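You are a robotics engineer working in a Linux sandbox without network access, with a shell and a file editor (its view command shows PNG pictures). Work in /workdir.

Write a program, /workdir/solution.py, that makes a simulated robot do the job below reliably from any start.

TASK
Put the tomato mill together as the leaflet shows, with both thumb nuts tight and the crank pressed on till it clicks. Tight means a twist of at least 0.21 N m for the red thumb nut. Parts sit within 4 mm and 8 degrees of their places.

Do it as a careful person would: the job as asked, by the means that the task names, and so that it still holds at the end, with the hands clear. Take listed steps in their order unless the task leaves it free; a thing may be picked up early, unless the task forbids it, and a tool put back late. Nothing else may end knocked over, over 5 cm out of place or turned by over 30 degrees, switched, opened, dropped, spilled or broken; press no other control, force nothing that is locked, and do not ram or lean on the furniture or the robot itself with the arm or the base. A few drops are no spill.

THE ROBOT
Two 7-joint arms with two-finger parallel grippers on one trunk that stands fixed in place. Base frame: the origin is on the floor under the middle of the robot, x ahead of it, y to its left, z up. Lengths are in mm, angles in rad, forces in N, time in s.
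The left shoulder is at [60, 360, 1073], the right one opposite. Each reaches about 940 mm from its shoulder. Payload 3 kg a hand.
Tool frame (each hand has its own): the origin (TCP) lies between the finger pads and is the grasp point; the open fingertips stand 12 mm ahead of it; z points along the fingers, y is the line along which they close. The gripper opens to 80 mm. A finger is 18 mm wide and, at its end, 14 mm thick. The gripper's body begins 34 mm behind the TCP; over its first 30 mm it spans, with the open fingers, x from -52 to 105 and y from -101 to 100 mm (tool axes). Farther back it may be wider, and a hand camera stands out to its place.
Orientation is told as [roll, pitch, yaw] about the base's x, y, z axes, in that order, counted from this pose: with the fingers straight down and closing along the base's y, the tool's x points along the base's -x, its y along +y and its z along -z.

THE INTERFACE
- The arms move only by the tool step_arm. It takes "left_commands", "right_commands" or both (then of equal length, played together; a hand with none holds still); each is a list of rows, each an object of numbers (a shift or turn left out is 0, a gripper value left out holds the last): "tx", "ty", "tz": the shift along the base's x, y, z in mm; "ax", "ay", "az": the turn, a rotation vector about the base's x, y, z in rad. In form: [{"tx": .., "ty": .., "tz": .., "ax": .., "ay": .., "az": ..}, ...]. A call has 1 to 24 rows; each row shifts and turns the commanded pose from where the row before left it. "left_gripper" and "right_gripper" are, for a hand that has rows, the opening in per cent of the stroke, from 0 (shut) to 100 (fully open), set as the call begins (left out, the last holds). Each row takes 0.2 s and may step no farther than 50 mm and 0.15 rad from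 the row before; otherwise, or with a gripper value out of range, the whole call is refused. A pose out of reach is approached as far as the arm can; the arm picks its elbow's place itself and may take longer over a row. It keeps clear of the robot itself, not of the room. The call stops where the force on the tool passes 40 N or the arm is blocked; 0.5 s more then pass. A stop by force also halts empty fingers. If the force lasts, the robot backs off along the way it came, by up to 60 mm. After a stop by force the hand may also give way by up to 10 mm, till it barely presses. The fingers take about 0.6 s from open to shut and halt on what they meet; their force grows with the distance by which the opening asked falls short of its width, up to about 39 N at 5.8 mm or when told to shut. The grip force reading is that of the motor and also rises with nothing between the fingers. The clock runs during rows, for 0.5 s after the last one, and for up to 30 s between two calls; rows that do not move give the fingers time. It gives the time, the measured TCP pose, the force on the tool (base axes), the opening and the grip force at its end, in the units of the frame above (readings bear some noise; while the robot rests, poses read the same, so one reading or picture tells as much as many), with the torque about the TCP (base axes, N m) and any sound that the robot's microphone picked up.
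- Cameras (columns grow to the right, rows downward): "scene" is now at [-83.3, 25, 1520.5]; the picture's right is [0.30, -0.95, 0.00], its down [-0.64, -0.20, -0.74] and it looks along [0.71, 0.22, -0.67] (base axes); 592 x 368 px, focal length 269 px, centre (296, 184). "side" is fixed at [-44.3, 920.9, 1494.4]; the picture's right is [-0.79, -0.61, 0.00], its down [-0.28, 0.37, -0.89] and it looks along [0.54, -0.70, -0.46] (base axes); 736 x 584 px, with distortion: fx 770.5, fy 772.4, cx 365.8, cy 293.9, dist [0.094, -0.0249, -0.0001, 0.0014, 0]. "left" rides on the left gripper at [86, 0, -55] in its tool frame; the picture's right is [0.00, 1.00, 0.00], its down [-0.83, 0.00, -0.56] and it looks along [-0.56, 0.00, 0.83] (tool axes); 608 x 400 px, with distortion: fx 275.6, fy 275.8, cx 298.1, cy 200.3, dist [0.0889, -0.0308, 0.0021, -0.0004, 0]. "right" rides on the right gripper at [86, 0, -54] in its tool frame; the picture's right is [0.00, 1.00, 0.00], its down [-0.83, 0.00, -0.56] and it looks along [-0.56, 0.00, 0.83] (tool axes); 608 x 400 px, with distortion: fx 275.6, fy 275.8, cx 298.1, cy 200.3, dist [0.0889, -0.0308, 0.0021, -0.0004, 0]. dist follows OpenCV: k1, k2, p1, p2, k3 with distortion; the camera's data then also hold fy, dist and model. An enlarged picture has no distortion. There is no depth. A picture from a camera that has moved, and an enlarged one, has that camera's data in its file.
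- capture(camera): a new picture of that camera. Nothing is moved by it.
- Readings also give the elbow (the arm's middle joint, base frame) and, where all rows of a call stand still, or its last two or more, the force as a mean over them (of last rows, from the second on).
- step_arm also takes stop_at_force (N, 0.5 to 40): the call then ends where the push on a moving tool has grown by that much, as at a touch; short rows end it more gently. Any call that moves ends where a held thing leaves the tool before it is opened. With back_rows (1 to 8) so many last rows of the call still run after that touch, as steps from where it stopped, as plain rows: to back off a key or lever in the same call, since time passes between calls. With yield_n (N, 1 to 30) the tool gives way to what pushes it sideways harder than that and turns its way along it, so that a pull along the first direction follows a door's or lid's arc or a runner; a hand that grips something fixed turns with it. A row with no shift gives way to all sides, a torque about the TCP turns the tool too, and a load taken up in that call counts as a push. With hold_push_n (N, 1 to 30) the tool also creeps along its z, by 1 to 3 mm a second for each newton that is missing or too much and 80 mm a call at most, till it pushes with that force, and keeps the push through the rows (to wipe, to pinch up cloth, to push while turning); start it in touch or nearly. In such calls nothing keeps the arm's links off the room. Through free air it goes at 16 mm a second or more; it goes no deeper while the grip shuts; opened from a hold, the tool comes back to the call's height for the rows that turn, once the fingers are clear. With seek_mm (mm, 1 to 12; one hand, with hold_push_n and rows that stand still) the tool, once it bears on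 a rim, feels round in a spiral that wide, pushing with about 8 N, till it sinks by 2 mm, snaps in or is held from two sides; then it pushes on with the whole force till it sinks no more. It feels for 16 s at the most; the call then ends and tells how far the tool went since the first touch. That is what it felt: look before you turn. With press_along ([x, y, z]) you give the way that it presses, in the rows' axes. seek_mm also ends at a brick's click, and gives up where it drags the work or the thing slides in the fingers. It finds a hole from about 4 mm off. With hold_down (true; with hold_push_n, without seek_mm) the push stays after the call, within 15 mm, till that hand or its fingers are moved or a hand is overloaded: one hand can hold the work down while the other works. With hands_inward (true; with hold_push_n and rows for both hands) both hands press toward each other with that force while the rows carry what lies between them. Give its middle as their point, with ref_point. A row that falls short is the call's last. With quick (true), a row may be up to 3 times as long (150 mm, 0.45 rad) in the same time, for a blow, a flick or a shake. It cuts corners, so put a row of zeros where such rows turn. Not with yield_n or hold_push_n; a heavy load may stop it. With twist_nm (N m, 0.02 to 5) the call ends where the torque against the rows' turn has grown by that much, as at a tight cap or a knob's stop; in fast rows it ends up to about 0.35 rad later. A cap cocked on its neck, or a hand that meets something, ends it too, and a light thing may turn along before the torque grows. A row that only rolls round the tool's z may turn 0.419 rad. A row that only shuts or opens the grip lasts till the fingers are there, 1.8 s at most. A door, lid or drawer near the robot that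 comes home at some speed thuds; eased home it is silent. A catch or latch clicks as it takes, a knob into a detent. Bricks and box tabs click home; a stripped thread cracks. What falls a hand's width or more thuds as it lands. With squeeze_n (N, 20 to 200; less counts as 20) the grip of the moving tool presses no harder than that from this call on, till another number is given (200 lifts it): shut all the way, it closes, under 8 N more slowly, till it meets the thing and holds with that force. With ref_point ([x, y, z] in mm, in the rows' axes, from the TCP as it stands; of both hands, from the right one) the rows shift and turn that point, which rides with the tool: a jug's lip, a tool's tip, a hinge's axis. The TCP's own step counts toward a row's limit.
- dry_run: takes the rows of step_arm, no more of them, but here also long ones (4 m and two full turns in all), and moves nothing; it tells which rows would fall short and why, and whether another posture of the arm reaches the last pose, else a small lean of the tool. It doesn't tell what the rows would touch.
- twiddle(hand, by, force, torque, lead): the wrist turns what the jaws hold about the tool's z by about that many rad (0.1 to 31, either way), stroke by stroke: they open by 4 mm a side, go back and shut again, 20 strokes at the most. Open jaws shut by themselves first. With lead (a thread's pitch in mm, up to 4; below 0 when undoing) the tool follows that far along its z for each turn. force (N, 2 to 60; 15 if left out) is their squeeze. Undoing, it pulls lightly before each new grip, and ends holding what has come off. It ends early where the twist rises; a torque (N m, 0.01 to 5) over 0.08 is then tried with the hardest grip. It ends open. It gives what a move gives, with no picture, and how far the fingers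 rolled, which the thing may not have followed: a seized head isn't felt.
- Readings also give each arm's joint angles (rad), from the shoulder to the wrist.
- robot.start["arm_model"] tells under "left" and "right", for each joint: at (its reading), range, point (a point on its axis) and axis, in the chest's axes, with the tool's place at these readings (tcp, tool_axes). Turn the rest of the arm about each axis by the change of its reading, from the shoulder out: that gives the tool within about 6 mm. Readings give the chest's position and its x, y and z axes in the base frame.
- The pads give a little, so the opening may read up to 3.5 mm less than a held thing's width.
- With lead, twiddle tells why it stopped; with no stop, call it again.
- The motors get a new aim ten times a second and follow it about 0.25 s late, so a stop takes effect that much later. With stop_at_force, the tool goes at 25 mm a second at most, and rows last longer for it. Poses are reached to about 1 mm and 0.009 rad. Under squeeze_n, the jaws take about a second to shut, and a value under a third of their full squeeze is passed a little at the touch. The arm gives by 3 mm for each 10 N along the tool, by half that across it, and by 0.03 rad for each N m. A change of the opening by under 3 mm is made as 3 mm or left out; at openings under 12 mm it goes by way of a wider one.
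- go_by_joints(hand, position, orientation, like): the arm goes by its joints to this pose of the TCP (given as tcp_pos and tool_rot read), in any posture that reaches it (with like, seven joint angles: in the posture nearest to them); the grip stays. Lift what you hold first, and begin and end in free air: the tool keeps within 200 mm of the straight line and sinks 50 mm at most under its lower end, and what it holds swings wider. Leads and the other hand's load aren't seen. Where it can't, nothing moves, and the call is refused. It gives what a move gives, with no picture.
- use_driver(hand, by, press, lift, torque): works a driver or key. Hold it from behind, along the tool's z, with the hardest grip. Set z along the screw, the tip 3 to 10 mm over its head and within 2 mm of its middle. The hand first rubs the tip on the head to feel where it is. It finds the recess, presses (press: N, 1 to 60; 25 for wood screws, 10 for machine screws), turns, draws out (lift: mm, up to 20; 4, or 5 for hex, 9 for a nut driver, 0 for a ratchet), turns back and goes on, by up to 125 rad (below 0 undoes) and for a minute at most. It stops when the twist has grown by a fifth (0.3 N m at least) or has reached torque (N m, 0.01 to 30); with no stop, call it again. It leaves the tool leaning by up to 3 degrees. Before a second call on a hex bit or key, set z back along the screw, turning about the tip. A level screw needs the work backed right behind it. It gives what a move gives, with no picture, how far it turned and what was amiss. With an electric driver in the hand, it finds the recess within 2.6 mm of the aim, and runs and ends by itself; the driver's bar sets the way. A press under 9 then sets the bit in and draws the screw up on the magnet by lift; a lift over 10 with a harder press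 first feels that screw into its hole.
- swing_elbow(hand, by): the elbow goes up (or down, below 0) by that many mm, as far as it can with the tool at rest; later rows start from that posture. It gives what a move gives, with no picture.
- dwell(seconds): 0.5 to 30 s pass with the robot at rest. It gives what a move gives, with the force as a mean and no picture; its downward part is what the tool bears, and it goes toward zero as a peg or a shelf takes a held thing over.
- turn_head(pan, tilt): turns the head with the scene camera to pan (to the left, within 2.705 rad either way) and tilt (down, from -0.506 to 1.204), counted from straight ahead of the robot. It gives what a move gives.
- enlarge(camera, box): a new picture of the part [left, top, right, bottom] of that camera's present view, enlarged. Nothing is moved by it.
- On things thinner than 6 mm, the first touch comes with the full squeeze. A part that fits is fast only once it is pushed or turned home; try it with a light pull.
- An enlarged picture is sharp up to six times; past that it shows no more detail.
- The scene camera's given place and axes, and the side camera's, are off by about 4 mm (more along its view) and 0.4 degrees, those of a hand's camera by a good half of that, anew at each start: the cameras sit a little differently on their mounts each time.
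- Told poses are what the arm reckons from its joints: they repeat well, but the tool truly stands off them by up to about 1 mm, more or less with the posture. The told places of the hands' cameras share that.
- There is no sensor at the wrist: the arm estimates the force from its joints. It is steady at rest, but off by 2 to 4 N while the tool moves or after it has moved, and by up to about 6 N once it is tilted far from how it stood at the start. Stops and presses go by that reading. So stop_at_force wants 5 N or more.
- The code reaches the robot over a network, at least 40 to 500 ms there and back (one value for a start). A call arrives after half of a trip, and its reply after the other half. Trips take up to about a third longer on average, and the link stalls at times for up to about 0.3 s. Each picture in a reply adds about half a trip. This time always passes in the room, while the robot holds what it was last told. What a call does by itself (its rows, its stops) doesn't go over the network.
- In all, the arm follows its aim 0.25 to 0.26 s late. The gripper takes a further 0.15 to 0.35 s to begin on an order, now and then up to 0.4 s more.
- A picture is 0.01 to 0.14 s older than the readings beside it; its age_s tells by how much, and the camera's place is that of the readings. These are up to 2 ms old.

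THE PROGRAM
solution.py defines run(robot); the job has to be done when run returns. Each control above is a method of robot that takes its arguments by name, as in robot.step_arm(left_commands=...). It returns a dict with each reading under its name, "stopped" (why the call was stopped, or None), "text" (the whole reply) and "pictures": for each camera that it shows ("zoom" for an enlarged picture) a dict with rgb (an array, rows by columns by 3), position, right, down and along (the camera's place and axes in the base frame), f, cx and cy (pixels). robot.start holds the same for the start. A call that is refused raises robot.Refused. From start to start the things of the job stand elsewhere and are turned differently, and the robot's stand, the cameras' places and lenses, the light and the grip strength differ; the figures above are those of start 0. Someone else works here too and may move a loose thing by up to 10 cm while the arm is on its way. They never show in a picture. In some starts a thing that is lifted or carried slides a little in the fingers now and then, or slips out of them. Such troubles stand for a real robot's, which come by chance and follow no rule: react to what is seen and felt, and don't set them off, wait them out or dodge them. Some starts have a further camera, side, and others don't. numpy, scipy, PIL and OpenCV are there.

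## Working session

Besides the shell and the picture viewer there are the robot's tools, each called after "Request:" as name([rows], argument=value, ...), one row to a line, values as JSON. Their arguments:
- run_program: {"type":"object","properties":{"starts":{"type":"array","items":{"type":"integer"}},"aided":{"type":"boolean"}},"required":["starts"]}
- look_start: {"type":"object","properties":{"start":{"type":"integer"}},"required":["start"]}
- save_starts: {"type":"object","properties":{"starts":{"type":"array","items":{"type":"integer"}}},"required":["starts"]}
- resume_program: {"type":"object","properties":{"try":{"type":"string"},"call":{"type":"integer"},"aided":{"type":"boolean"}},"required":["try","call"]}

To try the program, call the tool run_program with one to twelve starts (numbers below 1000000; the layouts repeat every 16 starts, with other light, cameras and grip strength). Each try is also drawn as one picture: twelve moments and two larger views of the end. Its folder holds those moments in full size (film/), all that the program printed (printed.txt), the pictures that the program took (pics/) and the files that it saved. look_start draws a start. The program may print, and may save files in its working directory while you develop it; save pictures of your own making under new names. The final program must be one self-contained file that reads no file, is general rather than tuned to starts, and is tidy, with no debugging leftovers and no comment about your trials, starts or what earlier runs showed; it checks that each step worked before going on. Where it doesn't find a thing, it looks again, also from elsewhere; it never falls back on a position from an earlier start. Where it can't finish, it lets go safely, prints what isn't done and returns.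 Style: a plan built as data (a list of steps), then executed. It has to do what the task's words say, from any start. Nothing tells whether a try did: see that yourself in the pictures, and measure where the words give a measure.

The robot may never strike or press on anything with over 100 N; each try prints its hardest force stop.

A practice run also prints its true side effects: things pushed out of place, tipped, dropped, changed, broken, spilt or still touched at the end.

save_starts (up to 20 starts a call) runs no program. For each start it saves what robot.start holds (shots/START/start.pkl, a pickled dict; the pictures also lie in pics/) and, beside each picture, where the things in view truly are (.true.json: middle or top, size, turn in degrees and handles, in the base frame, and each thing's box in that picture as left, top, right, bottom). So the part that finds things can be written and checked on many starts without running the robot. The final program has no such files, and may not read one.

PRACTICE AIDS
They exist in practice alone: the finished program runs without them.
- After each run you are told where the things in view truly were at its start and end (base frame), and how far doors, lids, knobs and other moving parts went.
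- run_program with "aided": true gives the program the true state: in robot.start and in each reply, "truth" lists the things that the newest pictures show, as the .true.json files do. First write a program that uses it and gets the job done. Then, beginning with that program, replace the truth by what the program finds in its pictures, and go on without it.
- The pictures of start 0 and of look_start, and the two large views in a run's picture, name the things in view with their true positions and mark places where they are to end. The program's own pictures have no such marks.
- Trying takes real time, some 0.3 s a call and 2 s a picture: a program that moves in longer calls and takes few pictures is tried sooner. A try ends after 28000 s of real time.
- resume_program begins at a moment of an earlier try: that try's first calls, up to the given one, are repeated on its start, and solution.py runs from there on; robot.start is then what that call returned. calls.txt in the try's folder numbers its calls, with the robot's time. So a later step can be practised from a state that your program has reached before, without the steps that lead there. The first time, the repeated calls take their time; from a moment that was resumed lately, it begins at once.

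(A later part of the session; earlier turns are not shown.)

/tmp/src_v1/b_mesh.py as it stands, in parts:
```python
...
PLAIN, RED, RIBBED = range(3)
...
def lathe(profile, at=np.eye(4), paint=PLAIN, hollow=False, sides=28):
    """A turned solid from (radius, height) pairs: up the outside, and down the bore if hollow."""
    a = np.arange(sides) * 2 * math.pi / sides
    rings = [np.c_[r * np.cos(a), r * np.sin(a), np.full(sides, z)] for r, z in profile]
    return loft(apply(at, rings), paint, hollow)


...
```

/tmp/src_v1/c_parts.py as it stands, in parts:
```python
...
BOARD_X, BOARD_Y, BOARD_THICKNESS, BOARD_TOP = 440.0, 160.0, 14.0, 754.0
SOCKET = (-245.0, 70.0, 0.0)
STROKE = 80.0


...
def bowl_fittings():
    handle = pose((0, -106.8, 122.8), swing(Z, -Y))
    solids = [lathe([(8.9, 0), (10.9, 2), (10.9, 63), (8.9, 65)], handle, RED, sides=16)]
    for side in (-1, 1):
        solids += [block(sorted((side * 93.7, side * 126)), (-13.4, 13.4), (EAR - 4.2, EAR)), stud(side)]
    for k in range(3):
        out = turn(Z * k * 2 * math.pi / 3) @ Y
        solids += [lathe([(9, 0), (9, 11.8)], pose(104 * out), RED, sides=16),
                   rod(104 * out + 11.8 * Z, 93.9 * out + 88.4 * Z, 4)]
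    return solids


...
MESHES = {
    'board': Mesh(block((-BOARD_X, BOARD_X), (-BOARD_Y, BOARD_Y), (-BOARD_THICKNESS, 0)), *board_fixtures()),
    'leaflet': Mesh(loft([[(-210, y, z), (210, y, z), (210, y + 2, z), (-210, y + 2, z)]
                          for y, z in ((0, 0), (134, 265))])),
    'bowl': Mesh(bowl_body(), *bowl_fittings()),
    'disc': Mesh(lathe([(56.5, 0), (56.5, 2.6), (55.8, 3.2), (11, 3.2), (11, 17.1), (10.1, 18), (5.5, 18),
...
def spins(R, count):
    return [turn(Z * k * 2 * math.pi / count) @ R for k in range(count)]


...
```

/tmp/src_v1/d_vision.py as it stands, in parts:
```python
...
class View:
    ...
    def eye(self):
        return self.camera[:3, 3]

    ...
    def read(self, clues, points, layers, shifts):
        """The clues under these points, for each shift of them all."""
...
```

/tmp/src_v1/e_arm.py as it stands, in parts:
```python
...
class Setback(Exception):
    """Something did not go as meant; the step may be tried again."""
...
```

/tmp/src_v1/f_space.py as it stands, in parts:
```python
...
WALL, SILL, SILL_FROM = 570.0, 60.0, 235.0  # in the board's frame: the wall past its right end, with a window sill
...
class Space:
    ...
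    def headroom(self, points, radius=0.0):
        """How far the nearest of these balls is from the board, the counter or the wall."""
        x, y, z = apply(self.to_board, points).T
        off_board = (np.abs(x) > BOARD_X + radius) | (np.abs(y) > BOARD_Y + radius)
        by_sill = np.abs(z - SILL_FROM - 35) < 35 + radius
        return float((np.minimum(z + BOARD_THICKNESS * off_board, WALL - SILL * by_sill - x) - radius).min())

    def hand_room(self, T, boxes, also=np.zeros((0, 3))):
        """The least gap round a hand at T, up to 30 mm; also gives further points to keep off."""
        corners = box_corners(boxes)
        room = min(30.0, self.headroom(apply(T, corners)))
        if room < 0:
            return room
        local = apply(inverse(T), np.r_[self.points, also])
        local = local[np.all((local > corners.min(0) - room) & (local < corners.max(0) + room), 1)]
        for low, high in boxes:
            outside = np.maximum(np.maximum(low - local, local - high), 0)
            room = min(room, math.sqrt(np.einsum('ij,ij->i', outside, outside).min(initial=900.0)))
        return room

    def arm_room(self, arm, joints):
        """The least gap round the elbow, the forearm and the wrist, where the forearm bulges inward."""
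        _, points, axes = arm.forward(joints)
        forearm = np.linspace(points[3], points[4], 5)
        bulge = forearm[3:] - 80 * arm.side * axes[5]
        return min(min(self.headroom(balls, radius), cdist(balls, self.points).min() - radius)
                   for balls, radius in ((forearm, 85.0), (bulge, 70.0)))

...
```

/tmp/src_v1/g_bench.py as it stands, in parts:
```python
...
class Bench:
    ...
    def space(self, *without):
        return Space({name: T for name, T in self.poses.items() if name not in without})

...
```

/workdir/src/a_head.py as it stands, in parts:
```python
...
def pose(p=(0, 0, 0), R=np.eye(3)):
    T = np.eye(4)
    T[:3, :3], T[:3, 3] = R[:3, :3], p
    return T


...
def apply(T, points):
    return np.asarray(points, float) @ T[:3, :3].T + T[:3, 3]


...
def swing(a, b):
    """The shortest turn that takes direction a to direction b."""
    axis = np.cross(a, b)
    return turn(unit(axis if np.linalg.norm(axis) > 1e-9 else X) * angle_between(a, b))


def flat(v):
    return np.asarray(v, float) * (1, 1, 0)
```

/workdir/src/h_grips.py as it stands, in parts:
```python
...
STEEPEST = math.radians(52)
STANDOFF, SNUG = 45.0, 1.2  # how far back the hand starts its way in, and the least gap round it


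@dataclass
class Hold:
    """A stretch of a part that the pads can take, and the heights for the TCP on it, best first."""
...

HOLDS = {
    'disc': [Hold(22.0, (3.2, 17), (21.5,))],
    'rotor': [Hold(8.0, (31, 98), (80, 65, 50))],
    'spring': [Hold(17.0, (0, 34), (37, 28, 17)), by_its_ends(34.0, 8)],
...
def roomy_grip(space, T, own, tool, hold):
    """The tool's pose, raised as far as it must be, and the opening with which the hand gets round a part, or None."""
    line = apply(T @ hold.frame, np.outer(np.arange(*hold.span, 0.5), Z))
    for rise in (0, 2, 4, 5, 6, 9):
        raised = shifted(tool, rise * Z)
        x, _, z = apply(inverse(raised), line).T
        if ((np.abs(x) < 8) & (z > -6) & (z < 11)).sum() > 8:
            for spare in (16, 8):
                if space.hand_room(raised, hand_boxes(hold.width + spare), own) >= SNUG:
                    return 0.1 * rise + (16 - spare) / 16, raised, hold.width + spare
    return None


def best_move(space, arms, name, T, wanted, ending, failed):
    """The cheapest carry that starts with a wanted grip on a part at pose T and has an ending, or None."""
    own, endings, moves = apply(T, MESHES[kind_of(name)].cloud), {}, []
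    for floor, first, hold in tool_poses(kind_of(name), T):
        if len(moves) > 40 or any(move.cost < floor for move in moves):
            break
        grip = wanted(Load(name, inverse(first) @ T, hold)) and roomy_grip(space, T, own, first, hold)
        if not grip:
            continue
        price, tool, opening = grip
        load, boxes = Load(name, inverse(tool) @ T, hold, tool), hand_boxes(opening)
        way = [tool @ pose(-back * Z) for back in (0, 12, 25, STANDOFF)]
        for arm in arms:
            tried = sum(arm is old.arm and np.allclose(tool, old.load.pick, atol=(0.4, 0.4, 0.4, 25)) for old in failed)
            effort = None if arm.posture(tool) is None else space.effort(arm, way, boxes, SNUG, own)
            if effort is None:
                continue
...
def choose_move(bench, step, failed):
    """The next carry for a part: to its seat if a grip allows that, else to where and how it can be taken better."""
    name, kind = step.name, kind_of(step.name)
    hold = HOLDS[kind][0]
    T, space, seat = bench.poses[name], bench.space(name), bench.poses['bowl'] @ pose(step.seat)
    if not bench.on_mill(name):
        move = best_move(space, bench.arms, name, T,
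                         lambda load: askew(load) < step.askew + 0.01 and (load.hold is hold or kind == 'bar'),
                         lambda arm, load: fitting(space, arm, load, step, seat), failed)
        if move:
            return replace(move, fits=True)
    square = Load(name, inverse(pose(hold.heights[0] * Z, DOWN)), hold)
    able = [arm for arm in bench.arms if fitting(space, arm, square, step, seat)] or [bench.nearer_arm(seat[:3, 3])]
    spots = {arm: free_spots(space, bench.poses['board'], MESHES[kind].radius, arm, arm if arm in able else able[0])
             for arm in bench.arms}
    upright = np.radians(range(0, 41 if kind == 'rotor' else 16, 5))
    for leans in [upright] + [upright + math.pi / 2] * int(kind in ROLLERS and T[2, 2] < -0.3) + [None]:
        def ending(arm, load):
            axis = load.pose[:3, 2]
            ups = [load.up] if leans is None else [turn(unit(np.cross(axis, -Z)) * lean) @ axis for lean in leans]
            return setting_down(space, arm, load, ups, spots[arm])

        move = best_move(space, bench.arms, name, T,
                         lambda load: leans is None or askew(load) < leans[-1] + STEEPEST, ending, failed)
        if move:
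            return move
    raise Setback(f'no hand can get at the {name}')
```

```bash
cd /workdir; ls runs/049_start346; cat runs/049_start346/printed.txt | head -40; grep -n "twiddle" runs/048_start346/calls.txt; cat dev/x_log.py
```

```text
all.txt
calls.txt
dw.txt
film
film.png
log.txt
o0679_nut.jpg
o0706_nut.jpg
o0734_nut.jpg
pics
printed.txt
solution.py
end cpu 1 MB 94
535:535 792.8 s twiddle
536:536 853.0 s twiddle
537:537 883.4 s twiddle
563:563 997.0 s twiddle
645:645 1180.2 s twiddle
646:646 1244.1 s twiddle
647:647 1312.4 s twiddle
673:673 1348.7 s twiddle
699:699 1385.1 s twiddle
725:725 1421.7 s twiddle
751:751 1458.3 s twiddle
1078:1078 1802.3 s twiddle


# ---- development logging
import pickle,time,os,sys,traceback
np.set_printoptions(precision=2,suppress=True,linewidth=200)
Move.pick=property(lambda m:m.load.pick); CALLS=[0]; SAVE=[True]; JOB=[None]; NP=[0]
def show(n,T):
    k=kind_of(n); return f"{n} {T[:3,3].round(1)} tilt {math.degrees(angle_between(T[:3,2],Z)):.1f} yaw {math.degrees(math.atan2(T[1,0],T[0,0])):.1f}"
def desc(T): return f"{T[:3,3].round(0)} lean {math.degrees(angle_between(T[:3,2],-Z)):.0f}{'u' if T[2,0]>0.05 else 'd' if T[2,0]<-0.05 else ''} yaw {math.degrees(math.atan2(-T[1,0],-T[0,0])):.0f}"
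def say(*a):
    with open('log.txt','a') as f: print(f'[{CALLS[0]}]',*a,file=f)
def overlay(tag,views,mesh,T):
    if not SAVE[0]: return
    ims=[]
    for v in views[:6]:
        im=v.rgb.copy()
        try:
            for p in np.rint(v.outline(mesh,T,700)[1]).astype(int): im[p[1],p[0]]=(0,255,0)
        except Exception: pass
        ims.append(cv2.resize(im,(608,400))[::-1,::-1,::-1])
    if ims:
        while len(ims)>3 and len(ims)%3: ims.append(ims[0]*0)
        im=np.hstack(ims) if len(ims)<=3 else np.vstack([np.hstack(ims[:3]),np.hstack(ims[3:])])
        cv2.imwrite(f'o{CALLS[0]:04d}_{NP[0]}_{tag}.jpg',im); NP[0]+=1
class Proxy:
    def __init__(s,r): s._r=r; s.start=r.start; s.Refused=r.Refused
    def __getattr__(s,k):
        f=getattr(s._r,k)
        def g(**kw):
            CALLS[0]+=1; r=f(**kw)
            if k=='dwell':
                with open('dw.txt','a') as fl: print(CALLS[0],{h:(r[h+'_tcp_pos'],r[h+'_tool_rot'],r[h+'_finger_gap']) for h in('left','right')},file=fl)
            elif k not in('enlarge','capture'):
                h=kw.get('hand') or ('left' if 'left_commands' in kw else 'right'); rows=kw.get(h+'_commands',[])
                with open('all.txt','a') as fl: print(CALLS[0],k,h,len(rows),np.round([sum(x.get(c,0) for x in rows) for c in ROW_KEYS[:3]],1),{a:b for a,b in kw.items() if a in('stop_at_force','left_gripper','right_gripper')},r[h+'_tcp_pos'],r[h+'_tool_rot'],'F',r[h+'_force'],'gap',r[h+'_finger_gap'],'elbow',r[h+'_elbow'],r['stopped'] and r['stopped'][:100],r.get('heard',''),file=fl)
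            if k=='twiddle' or 'hold_push_n' in kw or 'twist_nm' in kw or (k=='step_arm' and r['stopped']) or 'heard' in r:
                h=kw.get('hand') or ('left' if 'left_commands' in kw else 'right')
                extra={a:(b.split('): ')[-1][:90] if isinstance(b,str) else b) for a,b in r.items() if not a.startswith(('left','right','chest','head','stopped in')) and a not in('text','pictures','truth','time')}
                say('   *',k,[a for a in kw if a in('hold_push_n','seek_mm','stop_at_force')],h,r[h+'_tcp_pos'],'F',r[h+'_force'],'M',r[h+'_wrist_torque'],'gap',r[h+'_finger_gap'],extra)
            return r
        return g
_id=identify
def identify(kind,guess,views,trust):
    T,s=_id(kind,guess,views,trust); say('  id',f'{s:.2f}',show(kind,T))
    if s<0.5: overlay('id_'+kind,views,MESHES[kind],T)
    return T,s
_fit=fit
def fit(mesh,T,views,*a,**k):
    T2,s=_fit(mesh,T,views,*a,**k); who=sys._getframe(1).f_code.co_qualname
    if who.startswith(('Job.','sighted_top')):
        who=who.split('.')[1] if '.' in who else 'mark'; p=np.asarray(k.get('about',a[3] if len(a)>3 else mesh.middle)); d=apply(T2,p)-apply(T,p); r=np.degrees(rotvec(T2[:3,:3]@T[:3,:3].T))
        if who=='sight_load': R=views[0].tool[:3,:3]; d,r=d@R,r@R
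        say('  ',who,f'{s:.2f} n{len(views)} d',d,'r',r); overlay(who,views,mesh,T2)
    return T2,s
_st=sighted_top
def sighted_top(mark,T,views):
    p=_st(mark,T,views); say('   TOP',mark.owner,p,'d',p-apply(T,mark.top)); return p
_fc=fit_camera
def fit_camera(m,T,v,f):
    m2,T2=_fc(m,T,v,f); d=m2@inverse(m); say('  cal',len(v),d[:3,3],np.degrees(rotvec(d)),show('bowl',T2)); return m2,T2
_cm=choose_move
def choose_move(b,st,failed):
    name=st.name; t=time.process_time(); m=_cm(b,st,failed); T=m.leave@m.load.pose
    say(f"MOVE {name} {m.arm.name} c{m.cost:.1f} ask {math.degrees(askew(m.load)):.0f} {desc(m.pick)} -> {'FIT' if m.fits else 'relay t%.0f'%math.degrees(angle_between(T[:3,2],Z))} {desc(m.leave)} {time.process_time()-t:.1f}s"); return m
def checkpoint(job,tag):
    pickle.dump(dict(fast=job.fast,poses=job.poses,fitted=job.fitted,arms=[{k:v for k,v in a.__dict__.items() if k not in('robot','reply','load')}|{'load':a.load and (a.load.name,a.load.pose,a.load.hold.__dict__,a.load.pick)} for a in job.arms],calls=CALLS[0]),open(f'cp_{CALLS[0]}_{tag}.pkl','wb'))
def restore(robot,path):
    d=pickle.load(open(path,'rb')); job=Job.__new__(Job); job.robot=robot; job.poses=d['poses']; job.fitted=d['fitted']; job.overview=None; job.fast=d.get('fast',set()); job.failed=[]; job.arms=[]; job.witness=None; CALLS[0]=d['calls']
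    for s in d['arms']:
        a=Arm.__new__(Arm); a.__dict__.update(s); a.robot=robot
        if a.load: a.load=Load(a.load[0],a.load[1],Hold(**a.load[2]),*a.load[3:])
        job.arms.append(a); a.reply=robot.start
    job.witness=job.arms[0]
    return job
_do=Job.attempt
def attempt(self,step):
    say('STEP',step.name); checkpoint(self,step.name.replace(' ','_'))
    try: _do(self,step)
    except Exception as e: say('SETBACK',repr(e)); raise
    if step.name in self.fitted: say('FITTED',show(step.name,self.offset(step)))
Job.attempt=attempt
_lg=Job.release
def release(self,arm):
    if arm.load: say('   release',show(arm.load.name,inverse(self.poses['bowl'])@arm.tool@arm.load.pose),'F',arm.reply[arm.name+'_force'],'gap',arm.gap)
    return _lg(self,arm)
Job.release=release
_run=run
def run(robot):
    try: _run(Proxy(robot))
    except Exception: traceback.print_exc(file=sys.stdout)
    import resource; print('end cpu',round(time.process_time()),'MB',resource.getrusage(resource.RUSAGE_SELF).ru_maxrss//1000)
def snap(arm,tag,point=None,radius=25):
    v=arm.zoom(apply(arm.tool,(0,0,8)) if point is None else point,radius); cv2.imwrite(f'o{CALLS[0]:04d}_{tag}.jpg',cv2.resize(v.rgb,(608,400))[::-1,::-1,::-1]); return v
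_roll=Arm.roll; _pt=Arm.proof_twist; ROLLS=[]
def roll(self,by):
    r=_roll(self,by); ROLLS.append(round(float(r),2)); return r
def proof_twist(self,t):
    ROLLS.clear(); r=_pt(self,t); say('   proof',round(r,3),ROLLS[1:7],ROLLS[7:]); return r
Arm.roll=roll; Arm.proof_twist=proof_twist
```

```bash
cd /workdir && grep -h -i "twiddle\|proof" runs/040_*/log.txt | cut -c1-220 | head -70
```

```text
[756]    * twiddle [] left [720.0, 109.5, 912.5] F [0.1, -0.4, 1.8] M [0.06, -0.14, 0.1] gap 45.2 {'stopped': None, 'fingers rolled': 19.548, 'strokes': 7}
[757]    * twiddle [] left [718.8, 110.1, 910.5] F [0.4, 1.6, 2.6] M [-0.04, -0.1, -0.01] gap 45.9 {'stopped': None, 'fingers rolled': 15.708, 'strokes': 6}
[758]    * twiddle [] left [718.7, 110.5, 910.1] F [1.4, 0.5, 0.8] M [-0.04, -0.02, -0.08] gap 44.6 {'stopped': 'the twist at the wrist rose to the torque asked for', 'fingers rolled': 2.356, 'strokes': 3}
[780]    proof 0.304 [-0.11, -0.14, -0.09, 0.06, -0.01, -0.03] [0.12, 0.12, 0.07, 0.02, -0.09, 0.1, 0.08, -0.02, 0.08, 0.02, 0.18, 0.39, 0.41]
[921]    * twiddle [] right [719.4, -110.0, 915.1] F [0.3, 0.5, -0.5] M [0.0, -0.06, 0.01] gap 45.2 {'stopped': None, 'fingers rolled': 16.232, 'strokes': 6}
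[922]    * twiddle [] right [719.9, -110.7, 912.6] F [1.8, 1.4, 0.4] M [-0.05, 0.23, 0.04] gap 45.5 {'stopped': None, 'fingers rolled': 15.708, 'strokes': 6}
[923]    * twiddle [] right [719.4, -111.4, 912.6] F [0.9, 3.1, 0.8] M [-0.28, 0.1, -0.06] gap 45.5 {'stopped': 'the twist at the wrist rose to the torque asked for', 'fingers rolled': 6.353, 'strokes': 5}
[948]    proof 0.045 [0.07, 0.05, 0.04, 0.01, -0.0, 0.03] [0.2, 0.12, 0.13, 0.04, 0.11, 0.09, 0.13, 0.14, 0.17, 0.12, 0.2, 0.2, 0.22, 0.12, -0.15, 0.12]
[949]    * twiddle [] right [714.5, -114.9, 911.8] F [1.0, 0.7, 0.5] M [-0.12, 0.01, -0.07] gap 44.6 {'stopped': None, 'fingers rolled': 9.023, 'strokes': 7}
[950]    * twiddle [] right [714.3, -115.6, 911.7] F [0.8, 0.2, -0.1] M [-0.07, 0.07, -0.02] gap 44.6 {'stopped': 'the twist at the wrist rose to the torque asked for', 'fingers rolled': 0.995, 'strokes': 4}
[970]    proof 0.329 [0.06, 0.07, 0.04, -0.03, -0.07, -0.05] [0.1, 0.08, -0.19, 0.1, -0.09, 0.35, 0.01, 0.41, 0.26, 0.45, 0.21]
[528]    * twiddle [] right [679.2, 91.1, 912.2] F [-0.1, 1.2, -0.1] M [-0.14, 0.02, -0.11] gap 44.9 {'stopped': None, 'fingers rolled': 20.001, 'strokes': 7}
[529]    * twiddle [] right [678.7, 92.7, 909.5] F [0.4, 1.7, -0.8] M [0.0, 0.14, 0.12] gap 44.9 {'stopped': None, 'fingers rolled': 16.232, 'strokes': 6}
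[530]    * twiddle [] right [678.1, 92.6, 908.5] F [-0.3, 2.8, 0.0] M [-0.25, -0.16, -0.1] gap 44.9 {'stopped': 'the twist at the wrist rose to the torque asked for', 'fingers rolled': 1.868, 'strokes': 3}
[551]    proof 0.32 [0.13, 0.09, 0.07, 0.0, 0.01, -0.08] [0.22, 0.18, 0.03, 0.22, 0.2, 0.17, 0.26, 0.28, 0.33, 0.33, 0.3, 0.47]
[617]    * twiddle [] right [678.0, -126.2, 913.9] F [-1.3, 0.2, -1.0] M [0.05, -0.06, 0.11] gap 44.6 {'stopped': None, 'fingers rolled': 18.85, 'strokes': 7}
[618]    * twiddle [] right [677.2, -127.7, 910.3] F [0.4, 0.8, -0.2] M [-0.11, 0.04, 0.18] gap 44.9 {'stopped': None, 'fingers rolled': 15.708, 'strokes': 6}
[619]    * twiddle [] right [677.3, -127.9, 909.4] F [0.0, 0.4, -1.4] M [-0.09, -0.08, 0.17] gap 44.9 {'stopped': 'the twist at the wrist rose to the torque asked for', 'fingers rolled': 3.211, 'strokes': 4}
[639]    proof 0.361 [0.03, 0.05, -0.05, -0.02, 0.08, 0.14] [0.38, 0.24, 0.21, 0.03, 0.14, 0.18, -0.05, 0.2, 0.48, 0.46, 0.46]
[538]    * twiddle [] right [628.9, 90.8, 914.7] F [1.1, -1.0, 0.4] M [0.15, 0.16, -0.03] gap 45.4 {'stopped': None, 'fingers rolled': 17.104, 'strokes': 6}
[539]    * twiddle [] right [628.4, 91.2, 912.5] F [-0.4, -0.7, -0.9] M [0.16, 0.0, -0.04] gap 45.1 {'stopped': None, 'fingers rolled': 15.533, 'strokes': 6}
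[540]    * twiddle [] right [628.7, 91.7, 912.1] F [1.6, -1.5, -0.1] M [0.11, 0.12, 0.0] gap 45.4 {'stopped': 'the twist at the wrist rose to the torque asked for', 'fingers rolled': 5.445, 'strokes': 4}
[565]    proof 0.158 [-0.08, -0.03, -0.04, -0.15, -0.09, -0.03] [-0.12, 0.23, 0.03, 0.05, 0.18, 0.04, 0.15, -0.01, 0.07, 0.18, 0.13, 0.16, 0.06, 0.28, 0.06, -0.05]
[566]    * twiddle [] right [628.9, 91.9, 911.8] F [-0.1, -0.9, -0.7] M [0.32, 0.01, -0.11] gap 45.1 {'stopped': 'the twist at the wrist rose to the torque asked for', 'fingers rolled': 0.524, 'strokes': 2}
[580]    proof 0.382 [-0.18, -0.15, -0.24, -0.05, 0.05, -0.07] [0.04, 0.04, 0.23, 0.37, 0.46]
[647]    * twiddle [] right [629.6, -128.3, 914.9] F [1.3, 0.2, -1.6] M [0.02, 0.17, -0.21] gap 44.5 {'stopped': None, 'fingers rolled': 18.85, 'strokes': 7}
[648]    * twiddle [] right [631.1, -129.1, 913.4] F [-0.3, -1.4, -0.1] M [0.12, -0.08, -0.14] gap 44.5 {'stopped': None, 'fingers rolled': 15.359, 'strokes': 6}
[649]    * twiddle [] right [630.9, -129.7, 913.1] F [1.6, -0.7, -0.8] M [0.1, 0.12, 0.03] gap 44.8 {'stopped': 'the twist at the wrist rose to the torque asked for', 'fingers rolled': 4.102, 'strokes': 4}
[668]    proof 0.332 [-0.1, -0.16, -0.15, -0.16, -0.09, -0.06] [0.23, 0.07, -0.08, -0.04, 0.02, 0.11, 0.1, 0.2, 0.28, 0.26]
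[535]    * twiddle [] right [529.2, 141.0, 914.1] F [-1.1, -0.7, 0.5] M [0.04, -0.24, 0.11] gap 44.9 {'stopped': None, 'fingers rolled': 19.024, 'strokes': 7}
[536]    * twiddle [] right [530.3, 141.4, 912.7] F [-2.7, -0.1, -0.2] M [0.01, -0.35, -0.01] gap 44.7 {'stopped': None, 'fingers rolled': 15.708, 'strokes': 6}
[537]    * twiddle [] right [530.8, 141.2, 912.7] F [-0.8, 0.7, -1.2] M [-0.07, -0.03, 0.14] gap 44.9 {'stopped': 'the twist at the wrist rose to the torque asked for', 'fingers rolled': 2.443, 'strokes': 3}
[562]    proof 0.159 [0.06, 0.09, 0.16, 0.12, 0.04, -0.02] [0.12, 0.19, 0.09, 0.16, 0.16, 0.3, 0.24, 0.27, 0.4, 0.31, 0.39, 0.37, 0.29, 0.28, 0.2, 0.17]
[563]    * twiddle [] right [534.0, 144.1, 915.9] F [-1.6, -0.4, -0.6] M [0.06, -0.26, 0.11] gap 45.5 {'stopped': 'the twist at the wrist rose to the torque asked for', 'fingers rolled': 4.311, 'strokes': 5}
[588]    proof 0.199 [0.11, 0.0, 0.06, 0.11, 0.02, -0.1] [0.08, 0.12, -0.07, 0.04, 0.02, 0.25, 0.29, 0.24, 0.3, 0.27, 0.32, 0.11, 0.24, 0.24, 0.18, 0.27]
[589]    * twiddle [] right [533.8, 143.2, 916.9] F [-0.2, 0.1, -0.7] M [0.19, -0.11, -0.14] gap 45.2 {'stopped': 'the twist at the wrist rose to the torque asked for', 'fingers rolled': 2.531, 'strokes': 5}
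[609]    proof 0.302 [0.04, -0.04, 0.06, -0.02, -0.07, 0.02] [0.06, 0.1, 0.06, -0.04, 0.05, 0.21, 0.08, 0.23, 0.34, 0.42, 0.23]
[671]    * twiddle [] right [522.4, -75.5, 914.5] F [-2.2, 0.3, -0.9] M [0.09, -0.32, 0.01] gap 45.2 {'stopped': None, 'fingers rolled': 18.151, 'strokes': 7}
[672]    * twiddle [] right [522.6, -75.1, 913.2] F [-1.1, 0.0, -0.7] M [0.11, -0.12, 0.06] gap 45.8 {'stopped': None, 'fingers rolled': 15.708, 'strokes': 6}
[673]    * twiddle [] right [522.7, -76.4, 912.5] F [-1.1, -0.3, -1.2] M [-0.02, -0.22, -0.03] gap 44.7 {'stopped': 'the twist at the wrist rose to the torque asked for', 'fingers rolled': 4.102, 'strokes': 4}
[694]    proof 0.332 [-0.09, -0.04, -0.05, 0.03, 0.04, 0.02] [0.08, 0.13, -0.0, -0.05, 0.05, 0.15, 0.23, 0.17, 0.36, 0.27, 0.28, 0.35]
[522]    * twiddle [] left [729.2, 140.2, 914.4] F [-1.8, 0.1, -1.0] M [-0.08, -0.19, 0.13] gap 44.5 {'stopped': None, 'fingers rolled': 17.628, 'strokes': 7}
[523]    * twiddle [] left [728.2, 140.3, 913.4] F [-1.8, -0.8, -0.6] M [0.06, -0.15, 0.08] gap 44.5 {'stopped': None, 'fingers rolled': 15.708, 'strokes': 6}
[524]    * twiddle [] left [728.2, 140.5, 913.3] F [-1.2, -0.8, -1.9] M [0.06, 0.14, 0.11] gap 44.5 {'stopped': 'the twist at the wrist rose to the torque asked for', 'fingers rolled': 4.538, 'strokes': 4}
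[548]    proof 0.33 [0.15, 0.13, 0.16, 0.19, 0.11, 0.16] [0.38, 0.34, 0.22, 0.27, 0.35, 0.37, 0.35, 0.35, 0.44, 0.49, 0.43, 0.42, 0.39, 0.52, 0.59]
[638]    * twiddle [] right [729.9, -77.9, 914.2] F [-0.6, -0.5, -0.9] M [0.08, -0.04, 0.04] gap 45.1 {'stopped': None, 'fingers rolled': 18.326, 'strokes': 7}
[639]    * twiddle [] right [729.8, -78.9, 911.8] F [-0.1, 1.0, -0.1] M [-0.01, -0.16, -0.07] gap 45.8 {'stopped': None, 'fingers rolled': 15.708, 'strokes': 6}
[640]    * twiddle [] right [729.1, -78.5, 910.6] F [-0.2, -0.5, -0.7] M [-0.14, -0.06, 0.06] gap 44.7 {'stopped': 'the twist at the wrist rose to the torque asked for', 'fingers rolled': 4.102, 'strokes': 4}
[661]    proof 0.406 [-0.16, -0.03, -0.1, -0.07, -0.09, 0.08] [0.01, -0.08, -0.01, -0.16, 0.0, -0.09, 0.05, 0.1, 0.18, 0.42, 0.22, 0.56]
[509]    * twiddle [] right [686.0, -83.5, 919.0] F [0.4, -2.3, -1.3] M [0.24, 0.12, 0.1] gap 44.8 {'stopped': None, 'fingers rolled': 16.93, 'strokes': 6}
[510]    * twiddle [] right [686.1, -84.5, 917.0] F [-0.4, -1.8, -0.6] M [0.25, -0.09, 0.2] gap 44.5 {'stopped': None, 'fingers rolled': 15.708, 'strokes': 6}
[511]    * twiddle [] right [687.1, -84.5, 915.6] F [-1.5, -1.0, -0.6] M [0.04, -0.1, 0.06] gap 44.8 {'stopped': 'the twist at the wrist rose to the torque asked for', 'fingers rolled': 5.445, 'strokes': 4}
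[528]    proof 0.333 [0.01, 0.02, 0.09, 0.08, 0.11, -0.03] [0.04, 0.19, 0.03, -0.01, 0.37, 0.38, 0.37, 0.4]
[592]    * twiddle [] right [466.4, -71.8, 900.6] F [1.0, -1.2, -1.0] M [0.13, 0.27, 0.05] gap 45.4 {'stopped': None, 'fingers rolled': 19.548, 'strokes': 7}
[593]    * twiddle [] right [466.3, -72.5, 898.5] F [-2.4, -1.7, -1.7] M [0.19, -0.24, -0.07] gap 45.4 {'stopped': None, 'fingers rolled': 15.708, 'strokes': 6}
[594]    * twiddle [] right [466.1, -72.4, 898.6] F [0.0, -1.3, 0.1] M [0.11, 0.07, -0.06] gap 46.1 {'stopped': 'the twist at the wrist rose to the torque asked for', 'fingers rolled': 2.443, 'strokes': 3}
[611]    proof 0.315 [-0.05, -0.04, 0.09, 0.01, 0.15, 0.02] [0.28, 0.2, 0.26, 0.07, 0.39, 0.16, 0.36, 0.47]
[537]    * twiddle [] right [578.1, 91.0, 911.6] F [-0.1, -1.5, 0.4] M [0.3, -0.04, -0.25] gap 44.6 {'stopped': None, 'fingers rolled': 18.5, 'strokes': 7}
[538]    * twiddle [] right [577.9, 90.7, 908.6] F [-0.2, -1.8, 0.4] M [0.29, -0.15, -0.18] gap 45.0 {'stopped': None, 'fingers rolled': 15.708, 'strokes': 6}
[539]    * twiddle [] right [577.5, 91.4, 907.7] F [0.3, -1.0, 0.2] M [0.26, -0.11, -0.13] gap 45.0 {'stopped': 'the twist at the wrist rose to the torque asked for', 'fingers rolled': 3.648, 'strokes': 4}
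[557]    proof 0.318 [-0.29, -0.26, -0.16, -0.1, -0.07, 0.03] [0.01, 0.02, 0.02, -0.14, -0.02, 0.29, 0.19, 0.16, 0.06]
[624]    * twiddle [] right [578.0, -127.5, 913.1] F [0.6, -1.3, 1.3] M [0.3, 0.08, -0.21] gap 45.0 {'stopped': None, 'fingers rolled': 16.232, 'strokes': 6}
[625]    * twiddle [] right [577.7, -127.9, 910.5] F [1.6, -1.4, 1.0] M [0.25, 0.09, -0.06] gap 45.0 {'stopped': None, 'fingers rolled': 15.708, 'strokes': 6}
[626]    * twiddle [] right [577.9, -128.1, 909.6] F [1.2, -1.8, 0.0] M [0.38, 0.06, -0.16] gap 45.0 {'stopped': 'the twist at the wrist rose to the torque asked for', 'fingers rolled': 5.445, 'strokes': 4}
[645]    proof 0.364 [-0.19, -0.17, -0.28, -0.21, -0.15, -0.21] [-0.19, -0.19, -0.0, -0.14, -0.02, -0.28, 0.13, 0.23, 0.14, 0.16]
[525]    * twiddle [] right [557.9, 82.3, 913.6] F [-0.4, -0.5, -1.1] M [0.1, -0.11, -0.22] gap 45.5 {'stopped': None, 'fingers rolled': 18.85, 'strokes': 7}
[526]    * twiddle [] right [557.5, 83.7, 910.9] F [0.2, -0.4, -1.9] M [0.1, -0.17, -0.1] gap 46.1 {'stopped': None, 'fingers rolled': 15.708, 'strokes': 6}
[527]    * twiddle [] right [557.7, 83.6, 910.8] F [0.5, 0.5, 0.1] M [-0.26, -0.01, -0.12] gap 44.7 {'stopped': 'the twist at the wrist rose to the torque asked for', 'fingers rolled': 3.648, 'strokes': 4}
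[547]    proof 0.338 [-0.08, -0.06, -0.02, -0.07, 0.0, -0.1] [-0.02, -0.08, -0.22, -0.05, -0.03, 0.03, -0.06, 0.27, 0.18, 0.32, 0.37]
[610]    * twiddle [] right [564.5, -135.2, 914.7] F [-0.2, 0.0, -0.5] M [-0.12, -0.19, -0.03] gap 45.2 {'stopped': None, 'fingers rolled': 18.151, 'strokes': 7}
```

```bash
cd /workdir && cut -c1-260 runs/049_start346/log.txt | head -20; cat runs/049_start346/calls.txt | sed -n '640,652p'; cat runs/048_start346/printed.txt; sed -n '/^def _run/,$p' runs/049_start346/solution.py | tail -20
```

```text
[677] time: 1348.7
left_tcp_pos: [320.1, 360.0, 1193.5]
left_tool_rot: [-0.002, 0.002, -0.4]
left_force: [0.9, -1.6, -0.7]
left_mean force: [0.84, -1.54, -0.74]
left_wrist_torque: [0.07, 0.2, 0.05]
left_finger_gap: 80.1
left_finger_force: 0.0
left_joint angles: [0.009, -0.963, -0.005, 2.543, -0.003, 1.564, -0.394]
left_elbow: [-151.9, 362.1, 1321.0]
right_tcp_pos: [566.4, -136.1, 911.9]
right_tool_rot: [-0.014, -0.028, 0.082]
right_force: [0.9, -0.5, -0.1]
right_mean force: [0.91, -0.54, -0.11]
right_wrist_torque: [-0.16, 0.07, -0.02]
right_finger_gap: 0.0
right_finger_force: 27.9
right_joint angles: [0.833, 0.257, -0.414, 2.218, 0.127, 0.672, 0.251]
right_elbow: [187.2, -269.0, 1359.9]
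chest position: [-0.0, -0.0, 1073.1]
640 1112.7 s dwell
641 1112.9 s enlarge
642 1115.5 s step_arm
643 1116.3 s step_arm
644 1118.1 s step_arm
645 1180.2 s twiddle
646 1244.1 s twiddle
647 1312.4 s twiddle
648 1313.7 s step_arm
649 1315.1 s step_arm
650 1316.4 s step_arm
651 1317.8 s step_arm
652 1319.1 s step_arm
The mill is put together.
def _run(robot):
    r=robot.dwell(seconds=0.5); job=restore(robot,sorted(glob.glob('/workdir/runs/040_start208/cp_*first_nut.pkl'))[0])
    for a in job.arms: a.note(r); a.aim=a.tool
    arm=min(job.arms,key=lambda a:a.tool[2,3])
    say(robot._r.start.get('text','')[:1800]); say(desc(arm.tool),arm.gap,arm.joints); snap(arm,'nut',radius=40)
    for k in range(2):
        v=arm.proof_twist(TIGHT); say('  tool',desc(arm.tool)); snap(arm,'nut',radius=40)
        say(arm.twiddle(by=20.0,lead=PITCH,torque=TIGHT)['text'][-400:])
import glob
```

```bash
cd /workdir && python3 - <<'E'
import re
def sub(path,a,b):
    s=open(path).read(); assert s.count(a)==1,(path,a,s.count(a)); open(path,'w').write(s.replace(a,b))
sub('src/c_parts.py',"""SOCKET = (-245.0, 70.0, 0.0)
""","""SOCKET = (-245.0, 70.0, 0.0)
HANDLE = pose((0, -106.8, 122.8), swing(Z, -Y))
""")
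sub('src/c_parts.py',"""    handle = pose((0, -106.8, 122.8), swing(Z, -Y))
    solids = [lathe([(8.9, 0), (10.9, 2), (10.9, 63), (8.9, 65)], handle, RED, sides=16)]
""","""    solids = [lathe([(8.9, 0), (10.9, 2), (10.9, 63), (8.9, 65)], HANDLE, RED, sides=16)]
""")
sub('src/f_space.py','''        """How far the nearest of these balls is from the board, the counter or the wall."""''','''        """How far each of these balls is from the board, the counter or the wall."""''')
sub('src/f_space.py',"""        return float((np.minimum(z + BOARD_THICKNESS * off_board, WALL - SILL * by_sill - x) - radius).min())""",
"""        return np.minimum(z + BOARD_THICKNESS * off_board, WALL - SILL * by_sill - x) - radius""")
sub('src/f_space.py',"room = min(30.0, self.headroom(apply(T, corners)))","room = min(30.0, self.headroom(apply(T, corners)).min())")
sub('src/f_space.py',"min(self.headroom(balls, radius), cdist","min(self.headroom(balls, radius).min(), cdist")
sub('src/h_grips.py',"""HOLDS = {
""","""HOLDS = {
    'bowl': [Hold(21.8, (2, 63), (35, 50), HANDLE)],
""")
sub('src/h_grips.py',"""    raise Setback(f'no hand can get at the {name}')
""",'''    return None


def way_to_slide(space, bowl, places):
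    """The shift that takes the mill best away from these places, with nothing in its way and its feet level, or None."""
    def is_free(shift):
        return (np.allclose(space.headroom(feet + 1.2 * shift), space.headroom(feet), atol=1.0)
                and all(cdist(mill + share * shift, near).min() > least for share in np.linspace(0.1, 1, 10)))

    def crowding(shift):
        return np.sum((cdist(flat(mill + shift), flat(places)) + 10) ** -2)

    mill = apply(bowl, MESHES['bowl'].cloud[::4])
    feet = apply(bowl, MESHES['bowl'].verts[MESHES['bowl'].verts[:, 2] < 1])
    near = space.things[np.linalg.norm(flat(space.things - bowl[:3, 3]), axis=1) < 300]
    least = min(4.0, cdist(mill, near).min() - 0.5)
    shifts = sorted((SLIDE * R @ X for R in spins(np.eye(3), 16)), key=crowding)
    return next((shift for shift in shifts[:8] if is_free(shift)), None)
''')
sub('src/h_grips.py',"""STANDOFF, SNUG = 45.0, 1.2  # how far back the hand starts its way in, and the least gap round it
""","""STANDOFF, SNUG = 45.0, 1.2  # how far back the hand starts its way in, and the least gap round it
SLIDE = 40.0  # how far the mill is slid off a part that lies too near it
""")
sub('src/h_grips.py','''    """The next carry for a part: to its seat if a grip allows that, else to where and how it can be taken better."""''',
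'''    """The next carry for a part, or None: to its seat if a grip allows, else to where it can be taken better."""''')
E
sed -n 1,200p src/b_mesh.py
```

```text
# ---------------------------------------------------------------- shapes

PLAIN, RED, RIBBED = range(3)


class Mesh:
    """Closed triangle surfaces with the edges that a picture may show."""

    def __init__(self, *solids):
        starts = np.cumsum([0] + [len(s[0]) for s in solids])
        self.verts = np.concatenate([s[0] for s in solids]).astype(float)
        self.faces = np.concatenate([s[1] + k for s, k in zip(solids, starts)])
        self.paint = np.concatenate([np.full(len(s[1]), s[2]) for s in solids])
        a, b, c = self.verts[self.faces].transpose(1, 0, 2)
        cross = np.cross(b - a, c - a)
        self.normals, self.middles = unit(cross), (a + b + c) / 3
        self.areas = np.linalg.norm(cross, axis=1) / 2
        sides = {}
        for f, tri in enumerate(self.faces):
            for k in range(3):
                sides.setdefault(tuple(sorted((tri[k], tri[k - 1]))), []).append(f)
        edges = np.array([[*e, *f] for e, f in sides.items() if len(f) == 2])
        bend = np.einsum('ij,ij->i', self.normals[edges[:, 2]], self.normals[edges[:, 3]])
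        length = np.linalg.norm(self.verts[edges[:, 0]] - self.verts[edges[:, 1]], axis=1)
        keep = (bend < 0.99999) & (length > 0.05)
        self.edges, self.crease = edges[keep], bend[keep] < 0.8
        low, high = self.verts.min(0), self.verts.max(0)
        self.middle = (low + high) / 2
        self.radius = np.linalg.norm(self.verts - self.middle, axis=1).max()
        self.cloud = np.r_[self.verts, self.surface(int(np.clip(self.areas.sum() / 12, 200, 2500)))[0]]

    def surface(self, count):
        """Points spread evenly over the surface, with the faces they lie on."""
        total = np.cumsum(self.areas)
        k = np.arange(count) + 0.5
        face = np.searchsorted(total, k / count * total[-1])
        s, t = np.sqrt(k * 0.7548777 % 1)[:, None], (k * 0.5698403 % 1)[:, None]
        a, b, c = self.verts[self.faces[face]].transpose(1, 0, 2)
        return (1 - s) * a + s * ((1 - t) * b + t * c), face

    def outline(self, eye, count):
        """Points and directions along the contours and creases that face the eye."""
        front = np.einsum('ij,ij->i', self.normals, eye - self.middles) > 0
        f, g = front[self.edges[:, 2]], front[self.edges[:, 3]]
        shown = (f != g) | (self.crease & f)
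        a = self.verts[self.edges[shown, 0]]
        runs = self.verts[self.edges[shown, 1]] - a
        sight = unit(a - eye)
        across = runs - sight * np.einsum('ij,ij->i', runs, sight)[:, None]
        length = np.linalg.norm(across, axis=1)
        total = np.cumsum(length)
        at = (np.arange(count) + 0.5) / count * total[-1]
        k = np.searchsorted(total, at)
        points = a[k] + runs[k] * (1 - (total[k] - at) / length[k])[:, None]
        return points, unit(runs[k]), (f != g)[shown][k]


def loft(rings, paint=PLAIN, closed=False):
    """A solid through rings of points, each counter-clockwise seen from the next."""
    rings = np.asarray(rings, float)
    m, n = rings.shape[:2]
    faces = []
    for i, j in itertools.product(range(m if closed else m - 1), range(n)):
        a, b = i * n + j, i * n + (j + 1) % n
        c, d = (b + n) % (m * n), (a + n) % (m * n)
        faces += [(a, b, c), (a, c, d)]
    if not closed:
        last = (m - 1) * n
        faces += [(0, j + 1, j) for j in range(1, n - 1)]
        faces += [(last, last + j, last + j + 1) for j in range(1, n - 1)]
    return rings.reshape(-1, 3), np.array(faces), paint


def lathe(profile, at=np.eye(4), paint=PLAIN, hollow=False, sides=28):
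    """A turned solid from (radius, height) pairs: up the outside, and down the bore if hollow."""
    a = np.arange(sides) * 2 * math.pi / sides
    rings = [np.c_[r * np.cos(a), r * np.sin(a), np.full(sides, z)] for r, z in profile]
    return loft(apply(at, rings), paint, hollow)


def block(xs, ys, zs):
    corners = [(xs[0], ys[0]), (xs[1], ys[0]), (xs[1], ys[1]), (xs[0], ys[1])]
    return loft([[(x, y, z) for x, y in corners] for z in zs])


def rod(a, b, radius):
    return lathe([(radius, 0), (radius, np.linalg.norm(b - a))], pose(a, swing(Z, b - a)), sides=12)
```

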